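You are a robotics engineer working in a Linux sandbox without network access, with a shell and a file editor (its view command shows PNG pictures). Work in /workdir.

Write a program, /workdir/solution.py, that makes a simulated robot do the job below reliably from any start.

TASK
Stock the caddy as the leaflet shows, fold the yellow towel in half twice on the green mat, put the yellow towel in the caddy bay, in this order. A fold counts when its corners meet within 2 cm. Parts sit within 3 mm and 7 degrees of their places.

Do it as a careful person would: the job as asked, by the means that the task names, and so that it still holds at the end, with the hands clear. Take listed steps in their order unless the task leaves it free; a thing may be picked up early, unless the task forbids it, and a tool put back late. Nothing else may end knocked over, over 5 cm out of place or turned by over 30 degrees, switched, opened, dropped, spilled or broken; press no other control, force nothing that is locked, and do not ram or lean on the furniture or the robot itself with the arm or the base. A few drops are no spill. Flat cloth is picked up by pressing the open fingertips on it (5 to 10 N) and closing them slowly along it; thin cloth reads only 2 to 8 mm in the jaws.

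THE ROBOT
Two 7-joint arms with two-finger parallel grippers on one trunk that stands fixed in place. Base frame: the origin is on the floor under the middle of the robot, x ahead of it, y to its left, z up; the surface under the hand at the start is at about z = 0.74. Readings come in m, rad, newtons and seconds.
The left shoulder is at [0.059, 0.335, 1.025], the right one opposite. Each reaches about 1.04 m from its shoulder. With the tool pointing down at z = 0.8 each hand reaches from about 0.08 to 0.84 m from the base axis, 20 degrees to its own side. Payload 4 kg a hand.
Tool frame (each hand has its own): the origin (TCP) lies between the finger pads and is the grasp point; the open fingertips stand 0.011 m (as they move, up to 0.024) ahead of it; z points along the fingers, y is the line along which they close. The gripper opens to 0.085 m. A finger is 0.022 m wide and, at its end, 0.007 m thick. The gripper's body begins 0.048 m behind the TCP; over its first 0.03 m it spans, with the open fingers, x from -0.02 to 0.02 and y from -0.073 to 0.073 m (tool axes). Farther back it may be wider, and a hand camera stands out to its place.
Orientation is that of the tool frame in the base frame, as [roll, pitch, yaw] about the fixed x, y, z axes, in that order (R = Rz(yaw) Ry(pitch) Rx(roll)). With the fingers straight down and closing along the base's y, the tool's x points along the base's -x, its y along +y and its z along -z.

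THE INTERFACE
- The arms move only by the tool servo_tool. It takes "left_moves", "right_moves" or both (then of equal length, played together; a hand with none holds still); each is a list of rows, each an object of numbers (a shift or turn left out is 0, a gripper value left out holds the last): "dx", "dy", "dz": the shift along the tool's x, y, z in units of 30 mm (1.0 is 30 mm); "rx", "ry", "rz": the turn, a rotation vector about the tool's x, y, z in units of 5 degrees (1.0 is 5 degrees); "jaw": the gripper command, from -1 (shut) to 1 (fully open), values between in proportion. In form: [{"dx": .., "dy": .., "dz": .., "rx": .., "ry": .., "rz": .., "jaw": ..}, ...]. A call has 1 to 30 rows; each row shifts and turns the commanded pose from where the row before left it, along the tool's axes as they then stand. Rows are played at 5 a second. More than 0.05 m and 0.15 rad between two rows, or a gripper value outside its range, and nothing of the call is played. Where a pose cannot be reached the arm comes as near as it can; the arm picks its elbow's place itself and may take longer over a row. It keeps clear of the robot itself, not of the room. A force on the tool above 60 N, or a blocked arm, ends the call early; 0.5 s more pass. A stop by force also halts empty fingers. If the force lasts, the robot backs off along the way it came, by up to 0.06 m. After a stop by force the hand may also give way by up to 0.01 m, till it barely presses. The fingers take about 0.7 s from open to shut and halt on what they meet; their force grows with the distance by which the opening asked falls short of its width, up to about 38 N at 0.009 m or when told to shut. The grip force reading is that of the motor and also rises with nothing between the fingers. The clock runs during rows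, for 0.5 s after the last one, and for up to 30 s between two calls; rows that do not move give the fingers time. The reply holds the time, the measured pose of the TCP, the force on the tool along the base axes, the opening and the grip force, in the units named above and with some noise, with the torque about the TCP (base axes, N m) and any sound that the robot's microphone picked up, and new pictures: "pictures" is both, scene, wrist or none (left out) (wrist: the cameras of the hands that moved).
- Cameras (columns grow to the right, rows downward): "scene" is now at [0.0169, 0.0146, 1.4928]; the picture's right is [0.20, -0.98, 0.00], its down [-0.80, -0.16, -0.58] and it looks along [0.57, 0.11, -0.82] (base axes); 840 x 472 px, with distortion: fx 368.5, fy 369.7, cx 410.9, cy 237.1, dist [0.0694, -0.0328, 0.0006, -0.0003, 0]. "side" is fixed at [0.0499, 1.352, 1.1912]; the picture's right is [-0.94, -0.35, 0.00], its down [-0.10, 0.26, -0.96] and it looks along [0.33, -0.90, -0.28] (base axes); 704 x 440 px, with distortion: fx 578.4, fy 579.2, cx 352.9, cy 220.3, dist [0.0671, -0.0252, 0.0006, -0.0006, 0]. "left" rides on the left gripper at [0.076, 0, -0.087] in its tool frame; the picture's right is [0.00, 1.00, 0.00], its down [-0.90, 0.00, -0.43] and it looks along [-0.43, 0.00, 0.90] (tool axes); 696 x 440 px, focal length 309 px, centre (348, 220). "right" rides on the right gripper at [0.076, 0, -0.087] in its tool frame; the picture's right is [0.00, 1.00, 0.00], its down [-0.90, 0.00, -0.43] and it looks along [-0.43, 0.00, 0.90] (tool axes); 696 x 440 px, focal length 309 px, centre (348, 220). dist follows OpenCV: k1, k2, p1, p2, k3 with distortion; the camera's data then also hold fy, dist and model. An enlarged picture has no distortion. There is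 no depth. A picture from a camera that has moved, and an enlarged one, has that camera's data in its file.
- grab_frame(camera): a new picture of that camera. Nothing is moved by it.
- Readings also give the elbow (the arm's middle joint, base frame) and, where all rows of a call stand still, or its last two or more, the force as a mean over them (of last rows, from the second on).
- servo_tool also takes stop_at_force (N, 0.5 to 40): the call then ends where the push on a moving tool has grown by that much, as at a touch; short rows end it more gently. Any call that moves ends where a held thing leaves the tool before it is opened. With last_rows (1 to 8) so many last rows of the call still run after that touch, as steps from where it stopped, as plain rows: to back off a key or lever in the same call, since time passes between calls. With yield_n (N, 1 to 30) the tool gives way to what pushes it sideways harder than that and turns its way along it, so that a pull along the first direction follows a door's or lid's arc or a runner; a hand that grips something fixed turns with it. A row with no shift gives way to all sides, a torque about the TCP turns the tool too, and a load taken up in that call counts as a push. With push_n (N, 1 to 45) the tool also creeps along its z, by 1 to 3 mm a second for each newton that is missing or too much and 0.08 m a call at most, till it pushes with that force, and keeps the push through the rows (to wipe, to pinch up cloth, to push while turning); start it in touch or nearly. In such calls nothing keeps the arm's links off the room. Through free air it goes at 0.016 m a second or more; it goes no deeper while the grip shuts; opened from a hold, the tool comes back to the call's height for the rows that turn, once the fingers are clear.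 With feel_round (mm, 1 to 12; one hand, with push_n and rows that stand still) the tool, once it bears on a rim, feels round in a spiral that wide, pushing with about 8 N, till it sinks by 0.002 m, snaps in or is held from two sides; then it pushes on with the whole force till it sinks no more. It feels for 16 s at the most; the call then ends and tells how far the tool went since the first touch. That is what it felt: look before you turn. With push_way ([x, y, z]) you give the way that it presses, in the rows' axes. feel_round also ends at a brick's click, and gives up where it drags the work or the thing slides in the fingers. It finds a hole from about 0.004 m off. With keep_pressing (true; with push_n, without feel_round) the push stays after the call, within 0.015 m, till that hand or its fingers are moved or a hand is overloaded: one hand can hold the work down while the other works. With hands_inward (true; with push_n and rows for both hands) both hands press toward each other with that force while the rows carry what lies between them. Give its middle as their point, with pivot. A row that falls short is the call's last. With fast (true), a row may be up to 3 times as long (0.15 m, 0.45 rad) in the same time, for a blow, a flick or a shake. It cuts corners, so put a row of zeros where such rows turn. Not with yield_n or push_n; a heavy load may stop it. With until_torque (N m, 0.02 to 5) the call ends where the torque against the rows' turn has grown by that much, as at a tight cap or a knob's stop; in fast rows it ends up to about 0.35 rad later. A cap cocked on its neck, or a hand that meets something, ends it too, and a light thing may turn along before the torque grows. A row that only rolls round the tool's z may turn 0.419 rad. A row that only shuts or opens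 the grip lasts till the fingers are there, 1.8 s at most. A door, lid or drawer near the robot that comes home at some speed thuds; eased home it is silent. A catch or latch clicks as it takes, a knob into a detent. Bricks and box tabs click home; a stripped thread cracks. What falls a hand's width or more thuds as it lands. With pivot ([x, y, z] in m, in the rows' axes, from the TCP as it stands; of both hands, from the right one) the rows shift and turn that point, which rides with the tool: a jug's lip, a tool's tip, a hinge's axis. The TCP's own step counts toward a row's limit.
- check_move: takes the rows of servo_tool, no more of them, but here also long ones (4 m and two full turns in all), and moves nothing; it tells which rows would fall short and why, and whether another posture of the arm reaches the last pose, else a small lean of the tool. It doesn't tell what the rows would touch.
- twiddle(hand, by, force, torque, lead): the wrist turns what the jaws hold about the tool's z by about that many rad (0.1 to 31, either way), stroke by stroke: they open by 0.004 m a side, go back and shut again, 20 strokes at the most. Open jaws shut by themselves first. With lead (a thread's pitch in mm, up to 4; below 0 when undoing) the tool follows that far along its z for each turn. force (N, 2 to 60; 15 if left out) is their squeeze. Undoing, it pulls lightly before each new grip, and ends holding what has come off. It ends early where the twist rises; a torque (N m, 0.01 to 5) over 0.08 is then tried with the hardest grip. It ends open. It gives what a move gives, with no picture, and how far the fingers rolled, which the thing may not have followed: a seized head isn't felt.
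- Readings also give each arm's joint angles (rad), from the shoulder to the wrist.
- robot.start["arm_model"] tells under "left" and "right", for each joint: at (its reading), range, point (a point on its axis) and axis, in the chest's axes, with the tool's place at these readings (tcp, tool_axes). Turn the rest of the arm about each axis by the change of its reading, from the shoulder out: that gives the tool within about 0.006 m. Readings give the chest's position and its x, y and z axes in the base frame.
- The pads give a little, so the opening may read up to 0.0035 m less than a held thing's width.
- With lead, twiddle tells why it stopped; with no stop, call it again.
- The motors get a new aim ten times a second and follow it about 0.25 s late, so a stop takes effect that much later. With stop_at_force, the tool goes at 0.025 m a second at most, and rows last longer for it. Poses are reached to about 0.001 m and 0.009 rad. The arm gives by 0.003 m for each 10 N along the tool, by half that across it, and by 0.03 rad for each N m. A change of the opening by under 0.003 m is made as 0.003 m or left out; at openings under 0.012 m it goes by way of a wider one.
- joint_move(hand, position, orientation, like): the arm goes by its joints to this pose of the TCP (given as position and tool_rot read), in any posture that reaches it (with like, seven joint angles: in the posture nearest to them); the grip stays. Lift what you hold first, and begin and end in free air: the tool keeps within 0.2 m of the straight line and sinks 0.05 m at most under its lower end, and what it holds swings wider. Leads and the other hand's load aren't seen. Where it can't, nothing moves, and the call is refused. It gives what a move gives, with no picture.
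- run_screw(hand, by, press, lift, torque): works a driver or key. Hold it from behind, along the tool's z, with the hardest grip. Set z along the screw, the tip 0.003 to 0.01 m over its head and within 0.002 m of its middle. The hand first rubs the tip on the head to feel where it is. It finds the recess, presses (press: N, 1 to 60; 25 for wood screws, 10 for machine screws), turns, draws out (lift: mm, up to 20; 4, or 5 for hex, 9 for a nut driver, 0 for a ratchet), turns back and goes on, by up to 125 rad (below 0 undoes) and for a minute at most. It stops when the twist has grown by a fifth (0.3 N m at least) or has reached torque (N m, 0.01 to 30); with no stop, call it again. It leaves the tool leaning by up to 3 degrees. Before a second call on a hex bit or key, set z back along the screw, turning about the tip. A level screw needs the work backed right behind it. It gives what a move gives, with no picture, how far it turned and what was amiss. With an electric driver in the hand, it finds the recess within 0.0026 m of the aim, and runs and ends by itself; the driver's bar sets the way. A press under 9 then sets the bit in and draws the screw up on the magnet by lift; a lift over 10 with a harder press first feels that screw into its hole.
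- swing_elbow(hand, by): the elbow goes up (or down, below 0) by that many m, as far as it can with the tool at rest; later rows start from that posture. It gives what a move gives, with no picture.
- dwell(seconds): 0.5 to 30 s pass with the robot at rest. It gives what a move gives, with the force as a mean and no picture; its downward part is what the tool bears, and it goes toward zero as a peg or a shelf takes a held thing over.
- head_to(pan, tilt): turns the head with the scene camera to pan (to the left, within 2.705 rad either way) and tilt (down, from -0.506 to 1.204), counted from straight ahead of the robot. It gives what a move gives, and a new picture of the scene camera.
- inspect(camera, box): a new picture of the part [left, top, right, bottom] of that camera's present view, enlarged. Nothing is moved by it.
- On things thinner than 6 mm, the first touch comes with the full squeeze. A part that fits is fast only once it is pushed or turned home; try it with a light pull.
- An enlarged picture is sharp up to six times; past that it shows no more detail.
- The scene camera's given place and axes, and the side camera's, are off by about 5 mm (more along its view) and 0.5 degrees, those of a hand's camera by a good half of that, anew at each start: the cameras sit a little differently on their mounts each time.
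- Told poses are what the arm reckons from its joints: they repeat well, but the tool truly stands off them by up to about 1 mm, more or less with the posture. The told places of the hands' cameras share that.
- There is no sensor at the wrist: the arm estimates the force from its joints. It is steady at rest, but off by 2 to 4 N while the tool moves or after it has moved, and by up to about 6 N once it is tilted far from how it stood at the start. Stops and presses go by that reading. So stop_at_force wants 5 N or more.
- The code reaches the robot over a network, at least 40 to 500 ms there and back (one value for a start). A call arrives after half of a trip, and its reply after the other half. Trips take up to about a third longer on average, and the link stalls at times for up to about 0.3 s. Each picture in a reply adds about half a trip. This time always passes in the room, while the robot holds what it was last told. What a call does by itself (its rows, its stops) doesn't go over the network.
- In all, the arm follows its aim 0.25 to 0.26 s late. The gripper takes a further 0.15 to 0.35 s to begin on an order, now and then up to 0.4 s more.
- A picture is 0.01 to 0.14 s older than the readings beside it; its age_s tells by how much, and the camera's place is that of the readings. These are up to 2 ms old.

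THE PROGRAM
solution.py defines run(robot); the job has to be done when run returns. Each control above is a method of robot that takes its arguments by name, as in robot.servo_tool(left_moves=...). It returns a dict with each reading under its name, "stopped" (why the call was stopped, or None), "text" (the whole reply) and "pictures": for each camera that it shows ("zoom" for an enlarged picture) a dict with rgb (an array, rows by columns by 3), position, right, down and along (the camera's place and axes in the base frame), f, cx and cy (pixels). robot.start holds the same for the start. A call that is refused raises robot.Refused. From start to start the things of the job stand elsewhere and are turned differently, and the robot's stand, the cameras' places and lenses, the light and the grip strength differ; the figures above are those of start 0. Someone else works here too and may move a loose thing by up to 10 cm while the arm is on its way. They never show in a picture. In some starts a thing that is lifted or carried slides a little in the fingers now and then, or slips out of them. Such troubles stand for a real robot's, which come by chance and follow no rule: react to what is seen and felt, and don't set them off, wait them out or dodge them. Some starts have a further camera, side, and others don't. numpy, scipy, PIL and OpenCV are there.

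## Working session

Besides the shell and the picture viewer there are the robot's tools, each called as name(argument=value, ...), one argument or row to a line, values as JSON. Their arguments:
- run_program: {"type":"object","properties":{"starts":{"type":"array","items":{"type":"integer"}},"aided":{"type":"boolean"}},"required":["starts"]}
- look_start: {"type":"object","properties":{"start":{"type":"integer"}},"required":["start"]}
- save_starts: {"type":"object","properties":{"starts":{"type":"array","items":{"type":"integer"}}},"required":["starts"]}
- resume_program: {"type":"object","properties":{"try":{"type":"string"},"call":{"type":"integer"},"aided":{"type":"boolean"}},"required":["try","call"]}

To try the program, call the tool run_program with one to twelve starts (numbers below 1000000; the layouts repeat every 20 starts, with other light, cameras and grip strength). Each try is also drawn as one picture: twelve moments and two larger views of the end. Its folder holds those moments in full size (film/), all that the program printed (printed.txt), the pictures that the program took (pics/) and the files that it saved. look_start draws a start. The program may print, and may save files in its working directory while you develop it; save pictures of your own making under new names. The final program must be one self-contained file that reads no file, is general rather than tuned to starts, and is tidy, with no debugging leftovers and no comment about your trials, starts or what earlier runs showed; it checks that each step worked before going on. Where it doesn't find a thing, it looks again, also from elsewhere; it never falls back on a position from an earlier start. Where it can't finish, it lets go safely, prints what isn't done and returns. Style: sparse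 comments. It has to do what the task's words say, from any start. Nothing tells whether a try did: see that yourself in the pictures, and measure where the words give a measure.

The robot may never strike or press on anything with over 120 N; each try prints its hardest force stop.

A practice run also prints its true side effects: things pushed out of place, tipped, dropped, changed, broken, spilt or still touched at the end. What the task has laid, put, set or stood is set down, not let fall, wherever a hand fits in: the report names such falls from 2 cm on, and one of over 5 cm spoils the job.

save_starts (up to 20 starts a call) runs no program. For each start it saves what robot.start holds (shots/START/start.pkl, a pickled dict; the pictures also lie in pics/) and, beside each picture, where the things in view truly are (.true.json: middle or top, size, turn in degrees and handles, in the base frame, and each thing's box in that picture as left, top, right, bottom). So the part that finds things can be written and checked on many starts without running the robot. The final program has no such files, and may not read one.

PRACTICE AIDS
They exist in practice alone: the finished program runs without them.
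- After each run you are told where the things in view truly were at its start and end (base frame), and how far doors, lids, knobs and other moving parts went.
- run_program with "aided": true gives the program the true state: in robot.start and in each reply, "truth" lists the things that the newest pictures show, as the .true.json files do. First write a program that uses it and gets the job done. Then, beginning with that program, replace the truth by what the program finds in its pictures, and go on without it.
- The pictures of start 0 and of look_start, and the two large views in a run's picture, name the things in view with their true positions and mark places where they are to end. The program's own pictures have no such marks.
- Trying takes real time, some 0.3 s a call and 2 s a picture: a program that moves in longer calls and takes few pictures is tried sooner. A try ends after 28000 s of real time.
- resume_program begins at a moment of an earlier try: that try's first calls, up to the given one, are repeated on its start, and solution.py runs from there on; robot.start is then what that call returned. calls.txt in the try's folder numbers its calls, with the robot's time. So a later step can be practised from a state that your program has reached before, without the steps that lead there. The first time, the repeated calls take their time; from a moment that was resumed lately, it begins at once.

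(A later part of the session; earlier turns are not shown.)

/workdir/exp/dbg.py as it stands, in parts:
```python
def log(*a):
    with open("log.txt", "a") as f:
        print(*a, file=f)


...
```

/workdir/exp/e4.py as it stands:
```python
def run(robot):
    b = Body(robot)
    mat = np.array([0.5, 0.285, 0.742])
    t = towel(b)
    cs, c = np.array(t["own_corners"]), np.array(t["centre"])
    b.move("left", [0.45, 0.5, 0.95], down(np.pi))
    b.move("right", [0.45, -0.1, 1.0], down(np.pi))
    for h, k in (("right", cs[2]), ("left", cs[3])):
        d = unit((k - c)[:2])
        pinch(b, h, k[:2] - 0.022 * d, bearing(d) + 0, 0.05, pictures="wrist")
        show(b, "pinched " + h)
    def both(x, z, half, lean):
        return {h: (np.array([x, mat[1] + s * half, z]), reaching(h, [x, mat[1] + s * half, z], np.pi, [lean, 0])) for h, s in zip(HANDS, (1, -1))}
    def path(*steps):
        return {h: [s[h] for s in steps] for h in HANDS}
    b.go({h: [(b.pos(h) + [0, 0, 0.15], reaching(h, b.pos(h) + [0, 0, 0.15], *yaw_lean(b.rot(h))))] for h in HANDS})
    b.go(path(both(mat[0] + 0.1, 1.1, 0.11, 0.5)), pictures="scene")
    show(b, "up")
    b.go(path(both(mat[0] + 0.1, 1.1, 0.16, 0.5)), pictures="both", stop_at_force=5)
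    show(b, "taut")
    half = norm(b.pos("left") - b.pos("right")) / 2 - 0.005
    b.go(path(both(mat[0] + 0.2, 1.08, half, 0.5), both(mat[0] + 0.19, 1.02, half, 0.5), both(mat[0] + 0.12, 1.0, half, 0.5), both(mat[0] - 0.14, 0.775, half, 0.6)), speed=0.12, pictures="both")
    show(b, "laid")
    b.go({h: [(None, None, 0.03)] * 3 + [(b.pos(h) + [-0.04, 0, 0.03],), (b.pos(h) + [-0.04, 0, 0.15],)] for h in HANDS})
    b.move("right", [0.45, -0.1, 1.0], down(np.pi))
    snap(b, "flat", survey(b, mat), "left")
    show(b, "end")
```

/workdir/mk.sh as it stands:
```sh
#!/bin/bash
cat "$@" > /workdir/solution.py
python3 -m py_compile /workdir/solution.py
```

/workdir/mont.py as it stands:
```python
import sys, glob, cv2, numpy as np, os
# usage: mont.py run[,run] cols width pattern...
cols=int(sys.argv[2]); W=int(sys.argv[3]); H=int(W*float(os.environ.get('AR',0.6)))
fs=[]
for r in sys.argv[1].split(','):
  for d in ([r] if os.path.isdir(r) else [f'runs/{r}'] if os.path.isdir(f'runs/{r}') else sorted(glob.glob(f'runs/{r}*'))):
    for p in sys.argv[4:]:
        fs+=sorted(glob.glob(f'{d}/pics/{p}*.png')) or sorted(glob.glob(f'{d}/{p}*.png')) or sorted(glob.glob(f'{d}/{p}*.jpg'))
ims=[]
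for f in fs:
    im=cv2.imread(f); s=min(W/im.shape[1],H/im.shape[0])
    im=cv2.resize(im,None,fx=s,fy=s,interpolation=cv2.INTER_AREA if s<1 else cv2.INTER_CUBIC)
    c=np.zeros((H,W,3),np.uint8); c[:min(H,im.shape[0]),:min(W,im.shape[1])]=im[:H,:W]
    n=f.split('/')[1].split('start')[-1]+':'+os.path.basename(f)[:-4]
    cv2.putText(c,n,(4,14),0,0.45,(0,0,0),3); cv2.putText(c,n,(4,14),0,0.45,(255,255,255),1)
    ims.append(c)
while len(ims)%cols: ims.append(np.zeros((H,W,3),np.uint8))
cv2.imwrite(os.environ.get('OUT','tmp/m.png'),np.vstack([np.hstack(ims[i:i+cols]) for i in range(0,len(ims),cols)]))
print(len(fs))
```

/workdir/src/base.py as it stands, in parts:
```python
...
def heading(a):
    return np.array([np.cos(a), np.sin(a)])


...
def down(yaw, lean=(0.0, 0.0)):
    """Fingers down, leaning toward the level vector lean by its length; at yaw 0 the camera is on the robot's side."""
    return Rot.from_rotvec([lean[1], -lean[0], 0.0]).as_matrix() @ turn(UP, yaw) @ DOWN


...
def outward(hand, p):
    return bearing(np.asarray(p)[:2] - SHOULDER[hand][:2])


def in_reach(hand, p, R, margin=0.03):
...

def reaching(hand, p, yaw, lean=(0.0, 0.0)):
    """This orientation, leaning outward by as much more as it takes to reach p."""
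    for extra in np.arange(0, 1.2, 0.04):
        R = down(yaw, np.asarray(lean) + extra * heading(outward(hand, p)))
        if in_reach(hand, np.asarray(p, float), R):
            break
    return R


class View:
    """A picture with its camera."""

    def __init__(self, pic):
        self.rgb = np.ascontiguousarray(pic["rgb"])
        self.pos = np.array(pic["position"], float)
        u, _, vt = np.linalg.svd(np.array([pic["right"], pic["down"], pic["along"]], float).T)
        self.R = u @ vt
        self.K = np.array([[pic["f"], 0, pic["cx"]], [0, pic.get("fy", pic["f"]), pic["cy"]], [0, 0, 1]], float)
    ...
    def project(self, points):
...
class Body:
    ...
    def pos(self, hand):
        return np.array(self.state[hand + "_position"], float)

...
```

View /workdir/tmp/m.png

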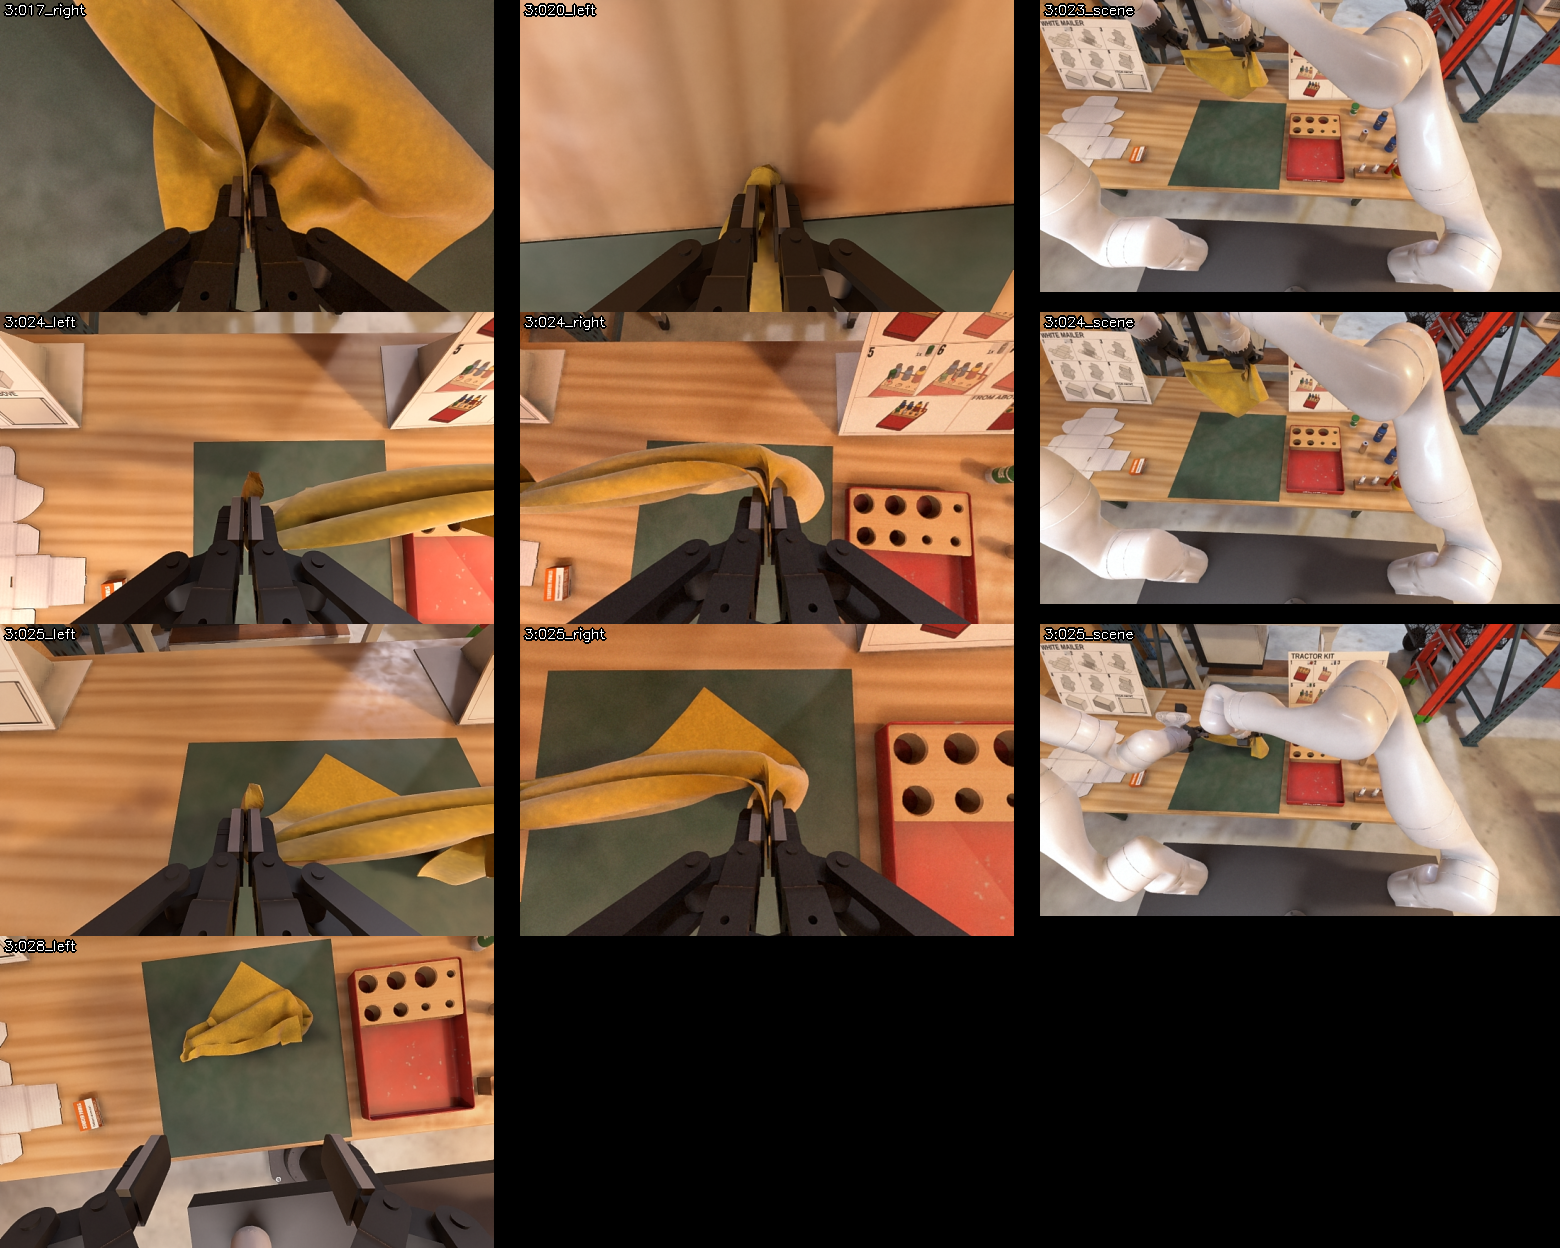

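```bash
cd /workdir; python3 - <<'EOF'
s=open('src/base.py').read()
a=s.index('def reaching('); e=s.index('class View')
s=s[:a]+'''def reaching(hand, p, yaw, lean=(0.0, 0.0)):
    """This orientation, leaning outward or inward by as much as it takes to reach p."""
    for extra in sorted(np.arange(-1.2, 1.2, 0.04), key=abs):
        R = down(yaw, np.asarray(lean) + extra * heading(outward(hand, p)))
        if in_reach(hand, np.asarray(p, float), R):
            return R
    return down(yaw, lean)


'''+s[e:]
open('src/base.py','w').write(s)
s=open('exp/e4.py').read()
s=s.replace('(("right", cs[2]), ("left", cs[3]))','(("right", cs[0]), ("left", cs[3]))')
s=s.replace("0.11, 0.5","0.11, 0.3").replace("0.16, 0.5","0.16, 0.3").replace("half, 0.5","half, 0.3").replace("half, 0.6","half, 0.2")
s=s.replace("[(None, None, 0.03)] * 3 + [(b.pos(h) + [-0.04, 0, 0.03],), (b.pos(h) + [-0.04, 0, 0.15],)]","[(None, None, 0.03)] * 3 + [(b.pos(h) + [-0.02, 0, 0.03],), (b.pos(h) + [0, 0, 0.15],)]")
open('exp/e4.py','w').write(s)
EOF
./mk.sh src/base.py exp/dbg.py exp/e4.py; tail -2 runs/008_start3/calls.txt
```

```text
19 71.6 s servo_tool
20 75.4 s servo_tool
```

resume_program(
  try="008_start3",
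  call=20,
  aided=true,
)

```text
start 3: the program ran to its end; ended at 118 s after 13 calls; force stops 0; side effects: none; picture: runs/009_start3/film.png
truly, at the start (base frame, m): mix oil bottle middle [0.481, -0.371, 0.789], turned 1.0 degrees; mix oil bottle middle [0.593, -0.341, 0.789], turned -35.0 degrees; fuel stabilizer bottle middle [0.368, -0.379, 0.796], turned -148.0 degrees; grease jar middle [0.669, -0.241, 0.769], turned -125.0 degrees; plug socket middle [0.524, -0.264, 0.771], turned 54.0 degrees; long spark plug middle [0.36, -0.232, 0.787], turned 0.0 degrees; long spark plug middle [0.36, -0.28, 0.787], turned 0.0 degrees; tire gauge middle [0.36, -0.328, 0.808], turned 0.0 degrees; yellow towel middle [0.514, 0.246, 0.762], its own corners [[0.49, 0.266, 0.743], [0.498, 0.161, 0.782], [0.457, 0.155, 0.785], [0.597, 0.281, 0.743]], 25% lying open; green mat top [0.5, 0.285, 0.742], turned -90.0 degrees; caddy bay top [0.419, -0.06, 0.744], turned -90.0 degrees; tractor caddy middle [0.475, -0.06, 0.757], turned -90.0 degrees
truly, at the end (base frame, m): mix oil bottle middle [0.481, -0.371, 0.789], turned 1.0 degrees; mix oil bottle middle [0.593, -0.341, 0.789], turned -35.0 degrees; fuel stabilizer bottle middle [0.368, -0.379, 0.796], turned -148.0 degrees; grease jar middle [0.669, -0.241, 0.769], turned -125.0 degrees; plug socket middle [0.524, -0.264, 0.771], turned 54.0 degrees; long spark plug middle [0.36, -0.232, 0.787], turned 0.0 degrees; long spark plug middle [0.36, -0.28, 0.787], turned 0.0 degrees; tire gauge middle [0.36, -0.328, 0.808], turned 0.0 degrees; yellow towel middle [0.418, 0.289, 0.747], its own corners [[0.381, 0.162, 0.763], [0.573, 0.157, 0.743], [0.518, 0.335, 0.743], [0.348, 0.435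, 0.751]], 66% lying open; green mat top [0.5, 0.285, 0.742], turned -90.0 degrees; caddy bay top [0.419, -0.06, 0.744], turned -90.0 degrees; tractor caddy middle [0.475, -0.06, 0.757], turned -90.0 degrees; leaflet middle [0.847, -0.141, 0.873], turned -88.0 degrees
```

```bash
cd /workdir; d=$(ls -d runs/* | tail -1); echo $d; cat $d/log.txt; python3 mont.py $d 3 520 03 04
```

```text
runs/009_start3
pinched right t 87.2 
    left [450, 500, 951] yaw 180 lean 0 F [-1.0, -0.4, 0.8] w 0.0852 g 0.1
    right [668, 272, 766] yaw -175 lean 49 F [-0.8, -6.2, 7.3] w 0.0024 g 41.0
    towel [[700, 276, 759], [509, 207, 743], [565, 189, 799], [485, 425, 772]] 0.34 0.799
pinched left t 98.4 
    left [498, 402, 768] yaw 113 lean 1 F [4.6, 1.8, 6.8] w 0.0029 g 8.1
    right [668, 272, 766] yaw -175 lean 49 F [-0.9, -6.1, 7.3] w 0.0024 g 40.7
    towel [[700, 276, 759], [509, 207, 743], [565, 190, 800], [496, 426, 756]] 0.34 0.8
up t 102.8 
    left [600, 395, 1100] yaw 180 lean 17 F [-0.3, -0.9, 0.8] w 0.0024 g 6.8
    right [600, 174, 1098] yaw -180 lean 28 F [1.9, -2.0, -0.5] w 0.0024 g 40.6
    towel [[628, 179, 1080], [558, 152, 837], [609, 322, 883], [581, 404, 1082]] 0.15 1.099
      > 104.8 stopped in row 2 (right hand): the force on the tool changed by as much as was asked; the commanded pose now lies on the row's line, as far along as the tool got
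taut t 104.8 stopped in row 2 (right hand): the force on the tool changed by as muc
    left [601, 416, 1100] yaw -180 lean 17 F [0.2, -2.5, 0.4] w 0.0024 g 7.3
    right [600, 153, 1100] yaw 180 lean 27 F [1.0, 0.9, -1.0] w 0.0024 g 41.0
    towel [[627, 157, 1081], [555, 161, 839], [574, 338, 896], [581, 426, 1083]] 0.13 1.1
laid t 111.0 
    left [359, 414, 776] yaw -180 lean 7 F [1.4, 0.0, 0.4] w 0.0024 g 6.7
    right [361, 157, 776] yaw -180 lean 12 F [1.1, -0.2, -0.4] w 0.0024 g 40.8
    towel [[382, 158, 750], [573, 157, 743], [518, 335, 743], [337, 424, 763]] 0.6 0.78
end t 118.0 
    left [380, 298, 1120] yaw 173 lean 24 F [0.1, 0.4, 1.2] w 0.0852 g 0.1
    right [449, -100, 1000] yaw -180 lean 0 F [-0.9, 1.7, 0.4] w 0.0304 g 0.1
    towel [[381, 162, 763], [573, 157, 743], [518, 335, 743], [348, 435, 751]] 0.66 0.773
11
```

View /workdir/tmp/m.png

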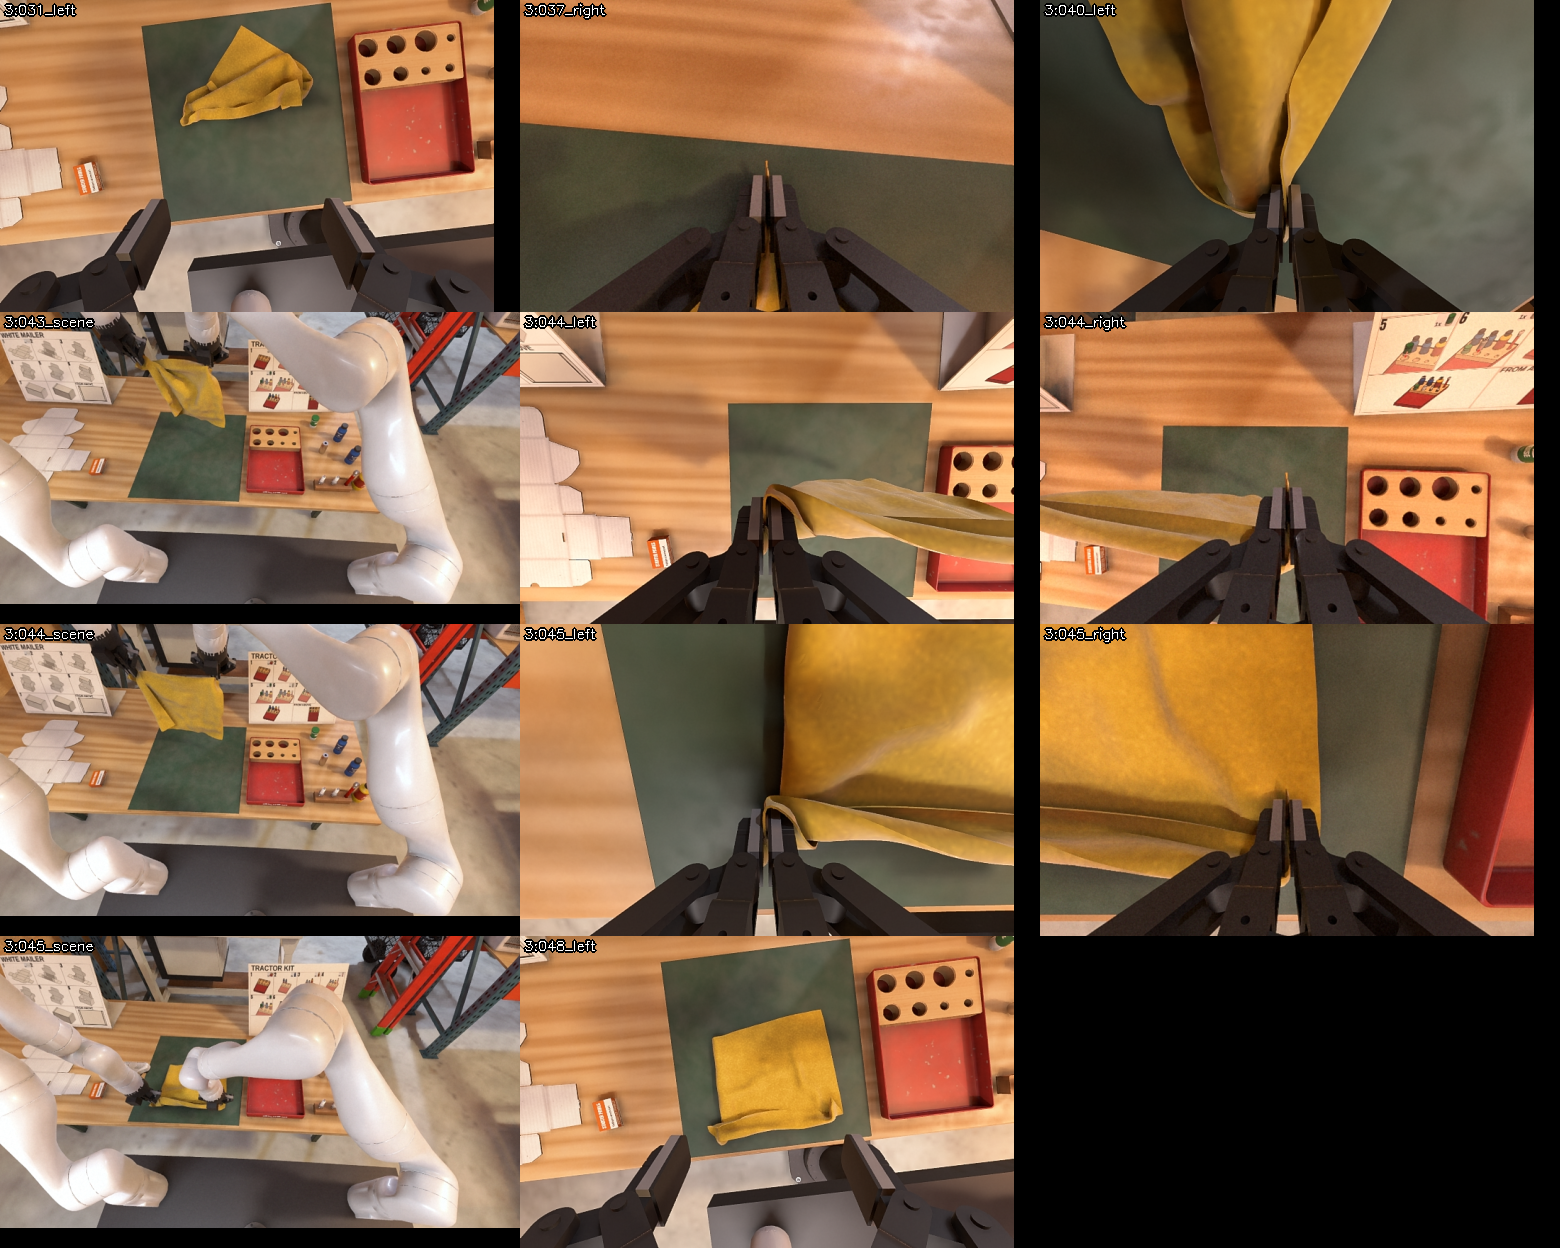

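```bash
cd /workdir; cat > src/see.py <<'EOF'


class Plan:
    """A level grid of points round a centre; rows run along x and columns along y."""

    def __init__(self, centre, half, step, z):
        self.n = 2 * int(half / step) + 1
        self.step, self.z = step, z
        self.origin = np.asarray(centre[:2], float) - step * (self.n // 2)
        i, j = np.mgrid[:self.n, :self.n]
        self.points = np.dstack([self.origin[0] + step * i, self.origin[1] + step * j, np.full(i.shape, z)])

    def xy(self, cols_rows):
        return self.origin + self.step * np.asarray(cols_rows, float)[..., ::-1]

    def cell(self, xy):
        return ((np.asarray(xy, float)[..., :2] - self.origin) / self.step)[..., ::-1]

    def fill(self, polygon):
        mask = np.zeros((self.n, self.n), np.uint8)
        cv2.fillPoly(mask, [np.round(16 * self.cell(polygon)).astype(np.int32)], 1, shift=4)
        return mask > 0


def disc(r):
    return cv2.getStructuringElement(cv2.MORPH_ELLIPSE, (2 * r + 1, 2 * r + 1))


def opened(mask, r):
    return cv2.morphologyEx(mask.astype(np.uint8), cv2.MORPH_OPEN, disc(r)) > 0


def closed(mask, r):
    return cv2.morphologyEx(mask.astype(np.uint8), cv2.MORPH_CLOSE, disc(r)) > 0


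def grown(mask, r):
    return (cv2.dilate if r > 0 else cv2.erode)(mask.astype(np.uint8), disc(abs(r))) > 0


def largest(mask):
    labels, n = ndimage.label(mask)
    return labels == 1 + np.argmax(np.bincount(labels.ravel())[1:]) if n else mask


def outline(mask):
    contours = cv2.findContours(mask.astype(np.uint8), cv2.RETR_EXTERNAL, cv2.CHAIN_APPROX_NONE)[0]
    return max(contours, key=len)[:, 0].astype(float)


def chroma(rgb, blur=1.0):
    """Log ratios red over green and green over blue, and the brightness."""
    f = cv2.GaussianBlur(rgb.astype(np.float32), (0, 0), blur) + 4
    return np.log(f[..., 0] / f[..., 1]), np.log(f[..., 1] / f[..., 2]), f.mean(-1)
EOF
cat > tmp/t1.py <<'EOF'
exec(open('src/base.py').read()+open('src/see.py').read())
import pickle, json
for s in range(20):
    st=pickle.load(open(f'shots/{s}/start.pkl','rb'))
    th={t['name']:t for t in json.load(open(f'shots/{s}/pics/000_scene.true.json'))['things']}
    c=np.array(th['tractor caddy']['centre']); m=c+[0.025,0.345,-0.015]
    out=''
    for cam in ('scene','left'):
        v=View(st['pictures'][cam])
        a,b,L=chroma(v.rgb)
        def col(p):
            u=v.project(np.array(p)).round().astype(int)
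            if not(3<u[0]<a.shape[1]-4 and 3<u[1]<a.shape[0]-4): return '      --      '
            sl=np.s_[u[1]-3:u[1]+4,u[0]-3:u[0]+4]
            return '%5.2f %5.2f %3d'%(np.median(a[sl]),np.median(b[sl]),np.median(L[sl]))
        out+=' | '.join([col(m+[-0.17,-0.15,0]),col(np.array(th['yellow towel']['centre'])+[-0.03,-0.03,0.01]),col(c+[-0.1,0.124,-0.017] if cam=='left' else m+[0.05,0.27,0]),col(c+[-0.06,0.03,-0.013])])+' || '
    print('%2d'%s,out)
EOF
python3 tmp/t1.py
```

```text
 0 -0.08  0.20  88 |  0.30  0.99 123 |  0.36  0.46 143 |  1.11  0.11 107 || -0.13  0.15  97 |  0.20  0.60 122 |  0.23  0.31 121 |  0.92  0.16 119 || 
 1 -0.08  0.19  52 |  0.36  0.98  86 |  0.40  0.50 103 |  1.04  0.11  84 || -0.11  0.14  75 |  0.28  0.92 121 |  0.29  0.31 104 |  0.93  0.06 119 || 
 2 -0.08  0.25  59 |  0.36  0.97  71 |  0.36  0.49 119 |  1.14  0.18  82 || -0.02  0.23  72 |  0.40  0.77  94 |  0.37  0.38  91 |  1.10  0.25  97 || 
 3 -0.11  0.19  83 |  0.26  0.65 100 |  0.31  0.36 127 |  1.08  0.11 106 || -0.03  0.22  93 |  0.33  0.91 131 |  0.35  0.37 111 |  1.03  0.24 115 || 
 4 -0.12  0.21  56 |  0.33  1.02  79 |  0.34  0.41  94 |  1.11  0.14  78 ||       --       |  0.35  1.19 114 |  0.33  0.38 123 |  0.92  0.26 129 || 
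 5 -0.08  0.18  93 |  0.26  0.67 143 |  0.32  0.40 126 |  1.02  0.09 110 || -0.07  0.22 112 |  0.28  0.93 171 |  0.29  0.38 138 |  1.00  0.20 133 || 
 6 -0.05  0.21  54 |  0.38  1.12  85 |  0.39  0.45  97 |  1.20  0.17  78 || -0.02  0.17  76 |  0.38  1.19 113 |  0.35  0.36 112 |  1.07  0.22 103 || 
 7 -0.09  0.20  77 |  0.33  0.78 107 |  0.33  0.43 152 |  1.09  0.13 112 || -0.07  0.16  87 |  0.27  0.67 131 |  0.32  0.35 117 |  1.00  0.17 117 || 
 8 -0.09  0.17  88 |  0.30  1.04 132 |  0.31  0.37 124 |  1.09  0.10 106 || -0.03  0.21 107 |  0.33  1.09 159 |  0.32  0.37 127 |  1.07  0.22 130 || 
 9 -0.12  0.16  83 |  0.29  0.87  84 |  0.29  0.41 124 |  1.00  0.07  97 || -0.10  0.19 142 |  0.29  0.75 148 |  0.27  0.33 157 |  0.80  0.17 157 || 
10 -0.06  0.15  70 |  0.32  0.96  86 |  0.34  0.40 140 |  1.17  0.11  99 ||       --       |  0.34  1.04 100 |  0.35  0.32 112 |  0.96  0.21 119 || 
11 -0.08  0.22  63 |  0.30  1.05 104 |  0.35  0.38  87 |  1.22  0.21  73 || -0.02  0.22  89 |  0.32  1.17 146 |  0.34  0.35 104 |  0.98  0.28 111 || 
12 -0.07  0.18  70 |  0.35  0.81  85 |  0.36  0.39 111 |  1.11  0.10  86 || -0.01  0.22  92 |  0.37  0.88  95 |  0.35  0.36 119 |  1.06  0.22 111 || 
13 -0.08  0.19  78 |  0.30  0.88  88 |  0.35  0.44 125 |  1.08  0.10  99 || -0.03  0.16 112 |  0.32  0.97 141 |  0.32  0.33 123 |  0.97  0.19 134 || 
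14 -0.08  0.21  67 |  0.33  0.70  68 |  0.36  0.40  98 |  1.11  0.14  84 || -0.02  0.22 104 |  0.35  0.92  87 |  0.32  0.32  98 |  1.01  0.25 129 || 
15 -0.11  0.15  54 |  0.33  0.94  89 |  0.34  0.37 101 |  1.14  0.10  79 || -0.05  0.13  87 |  0.34  0.83 114 |  0.31  0.32 130 |  0.97  0.19 121 || 
16 -0.01  0.28  69 |  0.38  0.88  86 |  0.41  0.47 127 |  1.23  0.18  74 || -0.01  0.22  71 |  0.36  0.93  57 |  0.35  0.36  89 |  1.19  0.25  68 || 
17 -0.09  0.23  74 |  0.31  0.88  98 |  0.37  0.48 130 |  1.13  0.11  93 || -0.03  0.19 113 |  0.32  0.76 112 |  0.34  0.35 138 |  1.06  0.21 122 || 
18 -0.05  0.24  68 |  0.35  1.06  90 |  0.38  0.52 104 |  1.07  0.15  88 || -0.08  0.22  84 |  0.31  0.90  86 |  0.29  0.32  87 |  0.95  0.22 105 || 
19 -0.02  0.22  86 |  0.32  0.76 108 |  0.42  0.49 110 |  1.19  0.21  97 || -0.05  0.19 102 |  0.30  0.85 113 |  0.29  0.32 104 |  0.83  0.25 125 || 
```

```bash
cd /workdir && ls -la . src exp runs && cat src/base.py
```

```text
.:
total 60
drwxr-xr-x 10 agent agent  4096 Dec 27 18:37 .
drwxr-xr-x 22 root  root   4096 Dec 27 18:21 ..
drwxr-xr-x  2 agent agent  4096 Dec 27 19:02 __pycache__
drwxr-xr-x  2 agent agent  4096 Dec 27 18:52 exp
-rwxr-xr-x  1 agent agent    87 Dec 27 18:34 mk.sh
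-rw-r--r--  1 agent agent  1121 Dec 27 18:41 mont.py
drwxr-xr-x  2 agent agent  4096 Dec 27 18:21 pics
drwxr-xr-x 19 agent agent  4096 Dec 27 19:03 runs
drwxr-xr-x 22 agent agent  4096 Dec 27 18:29 shots
-rw-r--r--  1 agent agent 11285 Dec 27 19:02 solution.py
drwxr-xr-x  2 agent agent  4096 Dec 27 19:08 src
drwxr-xr-x  3 agent agent  4096 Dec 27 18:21 start0
drwxr-xr-x  2 agent agent  4096 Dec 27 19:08 tmp

exp:
total 28
drwxr-xr-x  2 agent agent 4096 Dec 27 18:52 .
drwxr-xr-x 10 agent agent 4096 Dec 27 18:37 ..
-rw-r--r--  1 agent agent 2549 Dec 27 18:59 dbg.py
-rw-r--r--  1 agent agent  727 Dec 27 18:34 e1.py
-rw-r--r--  1 agent agent 1064 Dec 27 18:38 e2.py
-rw-r--r--  1 agent agent 1038 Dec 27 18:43 e3.py
-rw-r--r--  1 agent agent 1530 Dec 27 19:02 e4.py

runs:
total 76
drwxr-xr-x 19 agent agent 4096 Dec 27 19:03 .
drwxr-xr-x 10 agent agent 4096 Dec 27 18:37 ..
drwxr-xr-x  4 agent agent 4096 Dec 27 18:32 002_start5
drwxr-xr-x  4 agent agent 4096 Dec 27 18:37 003_start5
drwxr-xr-x  4 agent agent 4096 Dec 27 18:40 004_start0
drwxr-xr-x  4 agent agent 4096 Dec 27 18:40 004_start3
drwxr-xr-x  4 agent agent 4096 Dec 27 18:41 004_start5
drwxr-xr-x  4 agent agent 4096 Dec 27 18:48 005_start0
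drwxr-xr-x  4 agent agent 4096 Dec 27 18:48 005_start1
drwxr-xr-x  4 agent agent 4096 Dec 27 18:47 005_start2
drwxr-xr-x  4 agent agent 4096 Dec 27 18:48 005_start3
drwxr-xr-x  4 agent agent 4096 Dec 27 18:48 005_start4
drwxr-xr-x  4 agent agent 4096 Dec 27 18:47 005_start5
drwxr-xr-x  4 agent agent 4096 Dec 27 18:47 005_start6
drwxr-xr-x  4 agent agent 4096 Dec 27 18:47 005_start7
drwxr-xr-x  4 agent agent 4096 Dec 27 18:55 006_start3
drwxr-xr-x  4 agent agent 4096 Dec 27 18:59 007_start3
drwxr-xr-x  4 agent agent 4096 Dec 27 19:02 008_start3
drwxr-xr-x  4 agent agent 4096 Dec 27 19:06 009_start3

src:
total 20
drwxr-xr-x  2 agent agent 4096 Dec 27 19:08 .
drwxr-xr-x 10 agent agent 4096 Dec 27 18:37 ..
-rw-r--r--  1 agent agent 7206 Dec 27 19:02 base.py
-rw-r--r--  1 agent agent 1860 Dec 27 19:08 see.py
import time

import cv2
import numpy as np
from scipy import ndimage
from scipy.optimize import least_squares
from scipy.spatial.transform import Rotation as Rot

HANDS = ("left", "right")
DOWN = np.diag([-1.0, 1.0, -1.0])
MAX_OPEN = 0.085
UP = np.array([0.0, 0.0, 1.0])
SHOULDER = {"left": np.array([0.059, 0.335, 1.025]), "right": np.array([0.059, -0.335, 1.025])}
ROLL_SIGN = {"left": -1, "right": 1}
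UPPER_ARM, FOREARM, WRIST_TO_TCP = 0.421, 0.314, 0.31


def unit(v):
    v = np.asarray(v, float)
    return v / (np.linalg.norm(v) + 1e-12)


def norm(v):
    return float(np.linalg.norm(v))


def wrap(a):
    return (a + np.pi) % (2 * np.pi) - np.pi


def heading(a):
    return np.array([np.cos(a), np.sin(a)])


def bearing(v):
    return float(np.arctan2(v[1], v[0]))


def at(xy, z):
    return np.array([xy[0], xy[1], z], float)


def turn(axis, angle):
    return Rot.from_rotvec(unit(axis) * angle).as_matrix()


def down(yaw, lean=(0.0, 0.0)):
    """Fingers down, leaning toward the level vector lean by its length; at yaw 0 the camera is on the robot's side."""
    return Rot.from_rotvec([lean[1], -lean[0], 0.0]).as_matrix() @ turn(UP, yaw) @ DOWN


def yaw_lean(R):
    lean = unit(R[:2, 2]) * np.arccos(np.clip(-R[2, 2], -1, 1))
    upright = Rot.from_rotvec([lean[1], -lean[0], 0.0]).as_matrix().T @ R
    return float(np.arctan2(-upright[0, 1], upright[1, 1])), lean


def outward(hand, p):
    return bearing(np.asarray(p)[:2] - SHOULDER[hand][:2])


def in_reach(hand, p, R, margin=0.03):
    v = p - WRIST_TO_TCP * R[:, 2] - SHOULDER[hand]
    d = norm(v)
    if not 0.27 < d < UPPER_ARM + FOREARM - margin:
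        return False
    slope = np.arcsin(v[2] / d) - np.arccos((d * d + FOREARM ** 2 - UPPER_ARM ** 2) / (2 * d * FOREARM))
    forearm = np.r_[unit(v[:2]) * np.cos(slope), np.sin(slope)]
    return forearm @ R[:, 2] > np.cos(1.9)


def reaching(hand, p, yaw, lean=(0.0, 0.0)):
    """This orientation, leaning outward or inward by as much as it takes to reach p."""
    for extra in sorted(np.arange(-1.2, 1.2, 0.04), key=abs):
        R = down(yaw, np.asarray(lean) + extra * heading(outward(hand, p)))
        if in_reach(hand, np.asarray(p, float), R):
            return R
    return down(yaw, lean)


class View:
    """A picture with its camera."""

    def __init__(self, pic):
        self.rgb = np.ascontiguousarray(pic["rgb"])
        self.pos = np.array(pic["position"], float)
        u, _, vt = np.linalg.svd(np.array([pic["right"], pic["down"], pic["along"]], float).T)
        self.R = u @ vt
        self.K = np.array([[pic["f"], 0, pic["cx"]], [0, pic.get("fy", pic["f"]), pic["cy"]], [0, 0, 1]], float)
        self.dist = np.array(pic.get("dist", np.zeros(5)), float)

    def project(self, points):
        c = (np.asarray(points, float) - self.pos) @ self.R
        z = np.maximum(c[..., 2], 1e-3)
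        x, y = c[..., 0] / z, c[..., 1] / z
        if self.dist.any():
            k1, k2, p1, p2, k3 = self.dist
            r2 = x * x + y * y
            q = np.minimum(r2, 2.5)
            s = 1 + q * (k1 + q * (k2 + q * k3))
            x, y = x * s + 2 * p1 * x * y + p2 * (r2 + 2 * x * x), y * s + p1 * (r2 + 2 * y * y) + 2 * p2 * x * y
        return np.stack([self.K[0, 0] * x + self.K[0, 2], self.K[1, 1] * y + self.K[1, 2]], -1)

    def rays(self, pixels):
        px = np.asarray(pixels, float)
        n = cv2.undistortPoints(px.reshape(-1, 1, 2), self.K, self.dist).reshape(-1, 2)
        d = np.c_[n, np.ones(len(n))] @ self.R.T
        return (d / np.linalg.norm(d, axis=1, keepdims=True)).reshape(px.shape[:-1] + (3,))

    def on_level(self, pixels, z):
        d = self.rays(pixels)
        return self.pos + d * ((z - self.pos[2]) / d[..., 2:3])

    def sample(self, points, image=None):
        px = self.project(points).astype(np.float32)
        return cv2.remap(self.rgb if image is None else image, px[..., 0], px[..., 1], cv2.INTER_LINEAR)


class Body:
    """The robot with its last readings."""

    def __init__(self, robot):
        self.robot = robot
        self.state = {}
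        self.note(robot.start)
        self.jaw = {h: 2 * min(self.width(h), MAX_OPEN) / MAX_OPEN - 1 for h in HANDS}

    def note(self, reply):
        self.state.update(reply)
        return reply

    def pos(self, hand):
        return np.array(self.state[hand + "_position"], float)

    def rot(self, hand):
        return Rot.from_euler("xyz", self.state[hand + "_tool_rot"]).as_matrix()

    def width(self, hand):
        return self.state[hand + "_gripper_width"]

    def force(self, hand):
        return np.array(self.state[hand + "_force"], float)

    def joints(self, hand):
        return np.array(self.state[hand + "_joint angles"], float)

    def rows(self, paths, speed=0.2, spin=0.7):
        """Rows through each hand's waypoints (position, orientation, opening); None keeps a value.

        The yaw is unwrapped so that the last joint never has to pass its stop.
        """
        now = {}
        for h in paths:
            yaw, lean = yaw_lean(self.rot(h))
            by_joint = np.pi + ROLL_SIGN[h] * self.joints(h)[6] + outward(h, self.pos(h))
            now[h] = np.r_[self.pos(h), by_joint + wrap(yaw - by_joint), lean, self.jaw[h]]
        out = {h: [] for h in paths}
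        for points in zip(*paths.values()):
            goal, n = {}, 1.0
            for h, point in zip(paths, points):
                p, R, w = (tuple(point) + (None, None))[:3]
                g = goal[h] = now[h].copy()
                if p is not None:
                    g[:3] = p
                if R is not None:
                    yaw, g[4:6] = yaw_lean(R)
                    g[3] = outward(h, g) + (yaw - outward(h, g)) % (2 * np.pi)
                if w is not None:
                    g[6] = np.clip(2 * w / MAX_OPEN - 1, -1, 1)
                d = g - now[h]
                n = max(n, 5 * norm(d[:3]) / speed, 5 * (abs(d[3]) + norm(d[4:6])) / spin)
            for h in paths:
                line = np.linspace(now[h], goal[h], int(np.ceil(n - 1e-6)) + 1)
                for a, b in zip(line, line[1:]):
                    Ra, Rb = down(a[3], a[4:6]), down(b[3], b[4:6])
                    step = np.r_[Ra.T @ (b - a)[:3] / 0.03, Rot.from_matrix(Ra.T @ Rb).as_rotvec(degrees=True) / 5, b[6]]
                    out[h].append(dict(zip(("dx", "dy", "dz", "rx", "ry", "rz", "jaw"), map(float, step))))
            now = goal
        return out

    def play(self, rows, pictures=None, **options):
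        n = len(next(iter(rows.values())))
        for i in range(0, n, 30):
            call = {h + "_moves": r[i:i + 30] for h, r in rows.items()}
            if pictures and i + 30 >= n:
                call["pictures"] = pictures
            reply = self.note(self.robot.servo_tool(**call, **options))
            for h, r in rows.items():
                self.jaw[h] = r[i:i + 30][-1]["jaw"]
            if reply["stopped"]:
                break
        return reply

    def go(self, paths, speed=0.2, spin=0.7, **options):
        return self.play(self.rows(paths, speed, spin), **options)

    def move(self, hand, p=None, R=None, w=None, **options):
        return self.go({hand: [(p, R, w)]}, **options)
```

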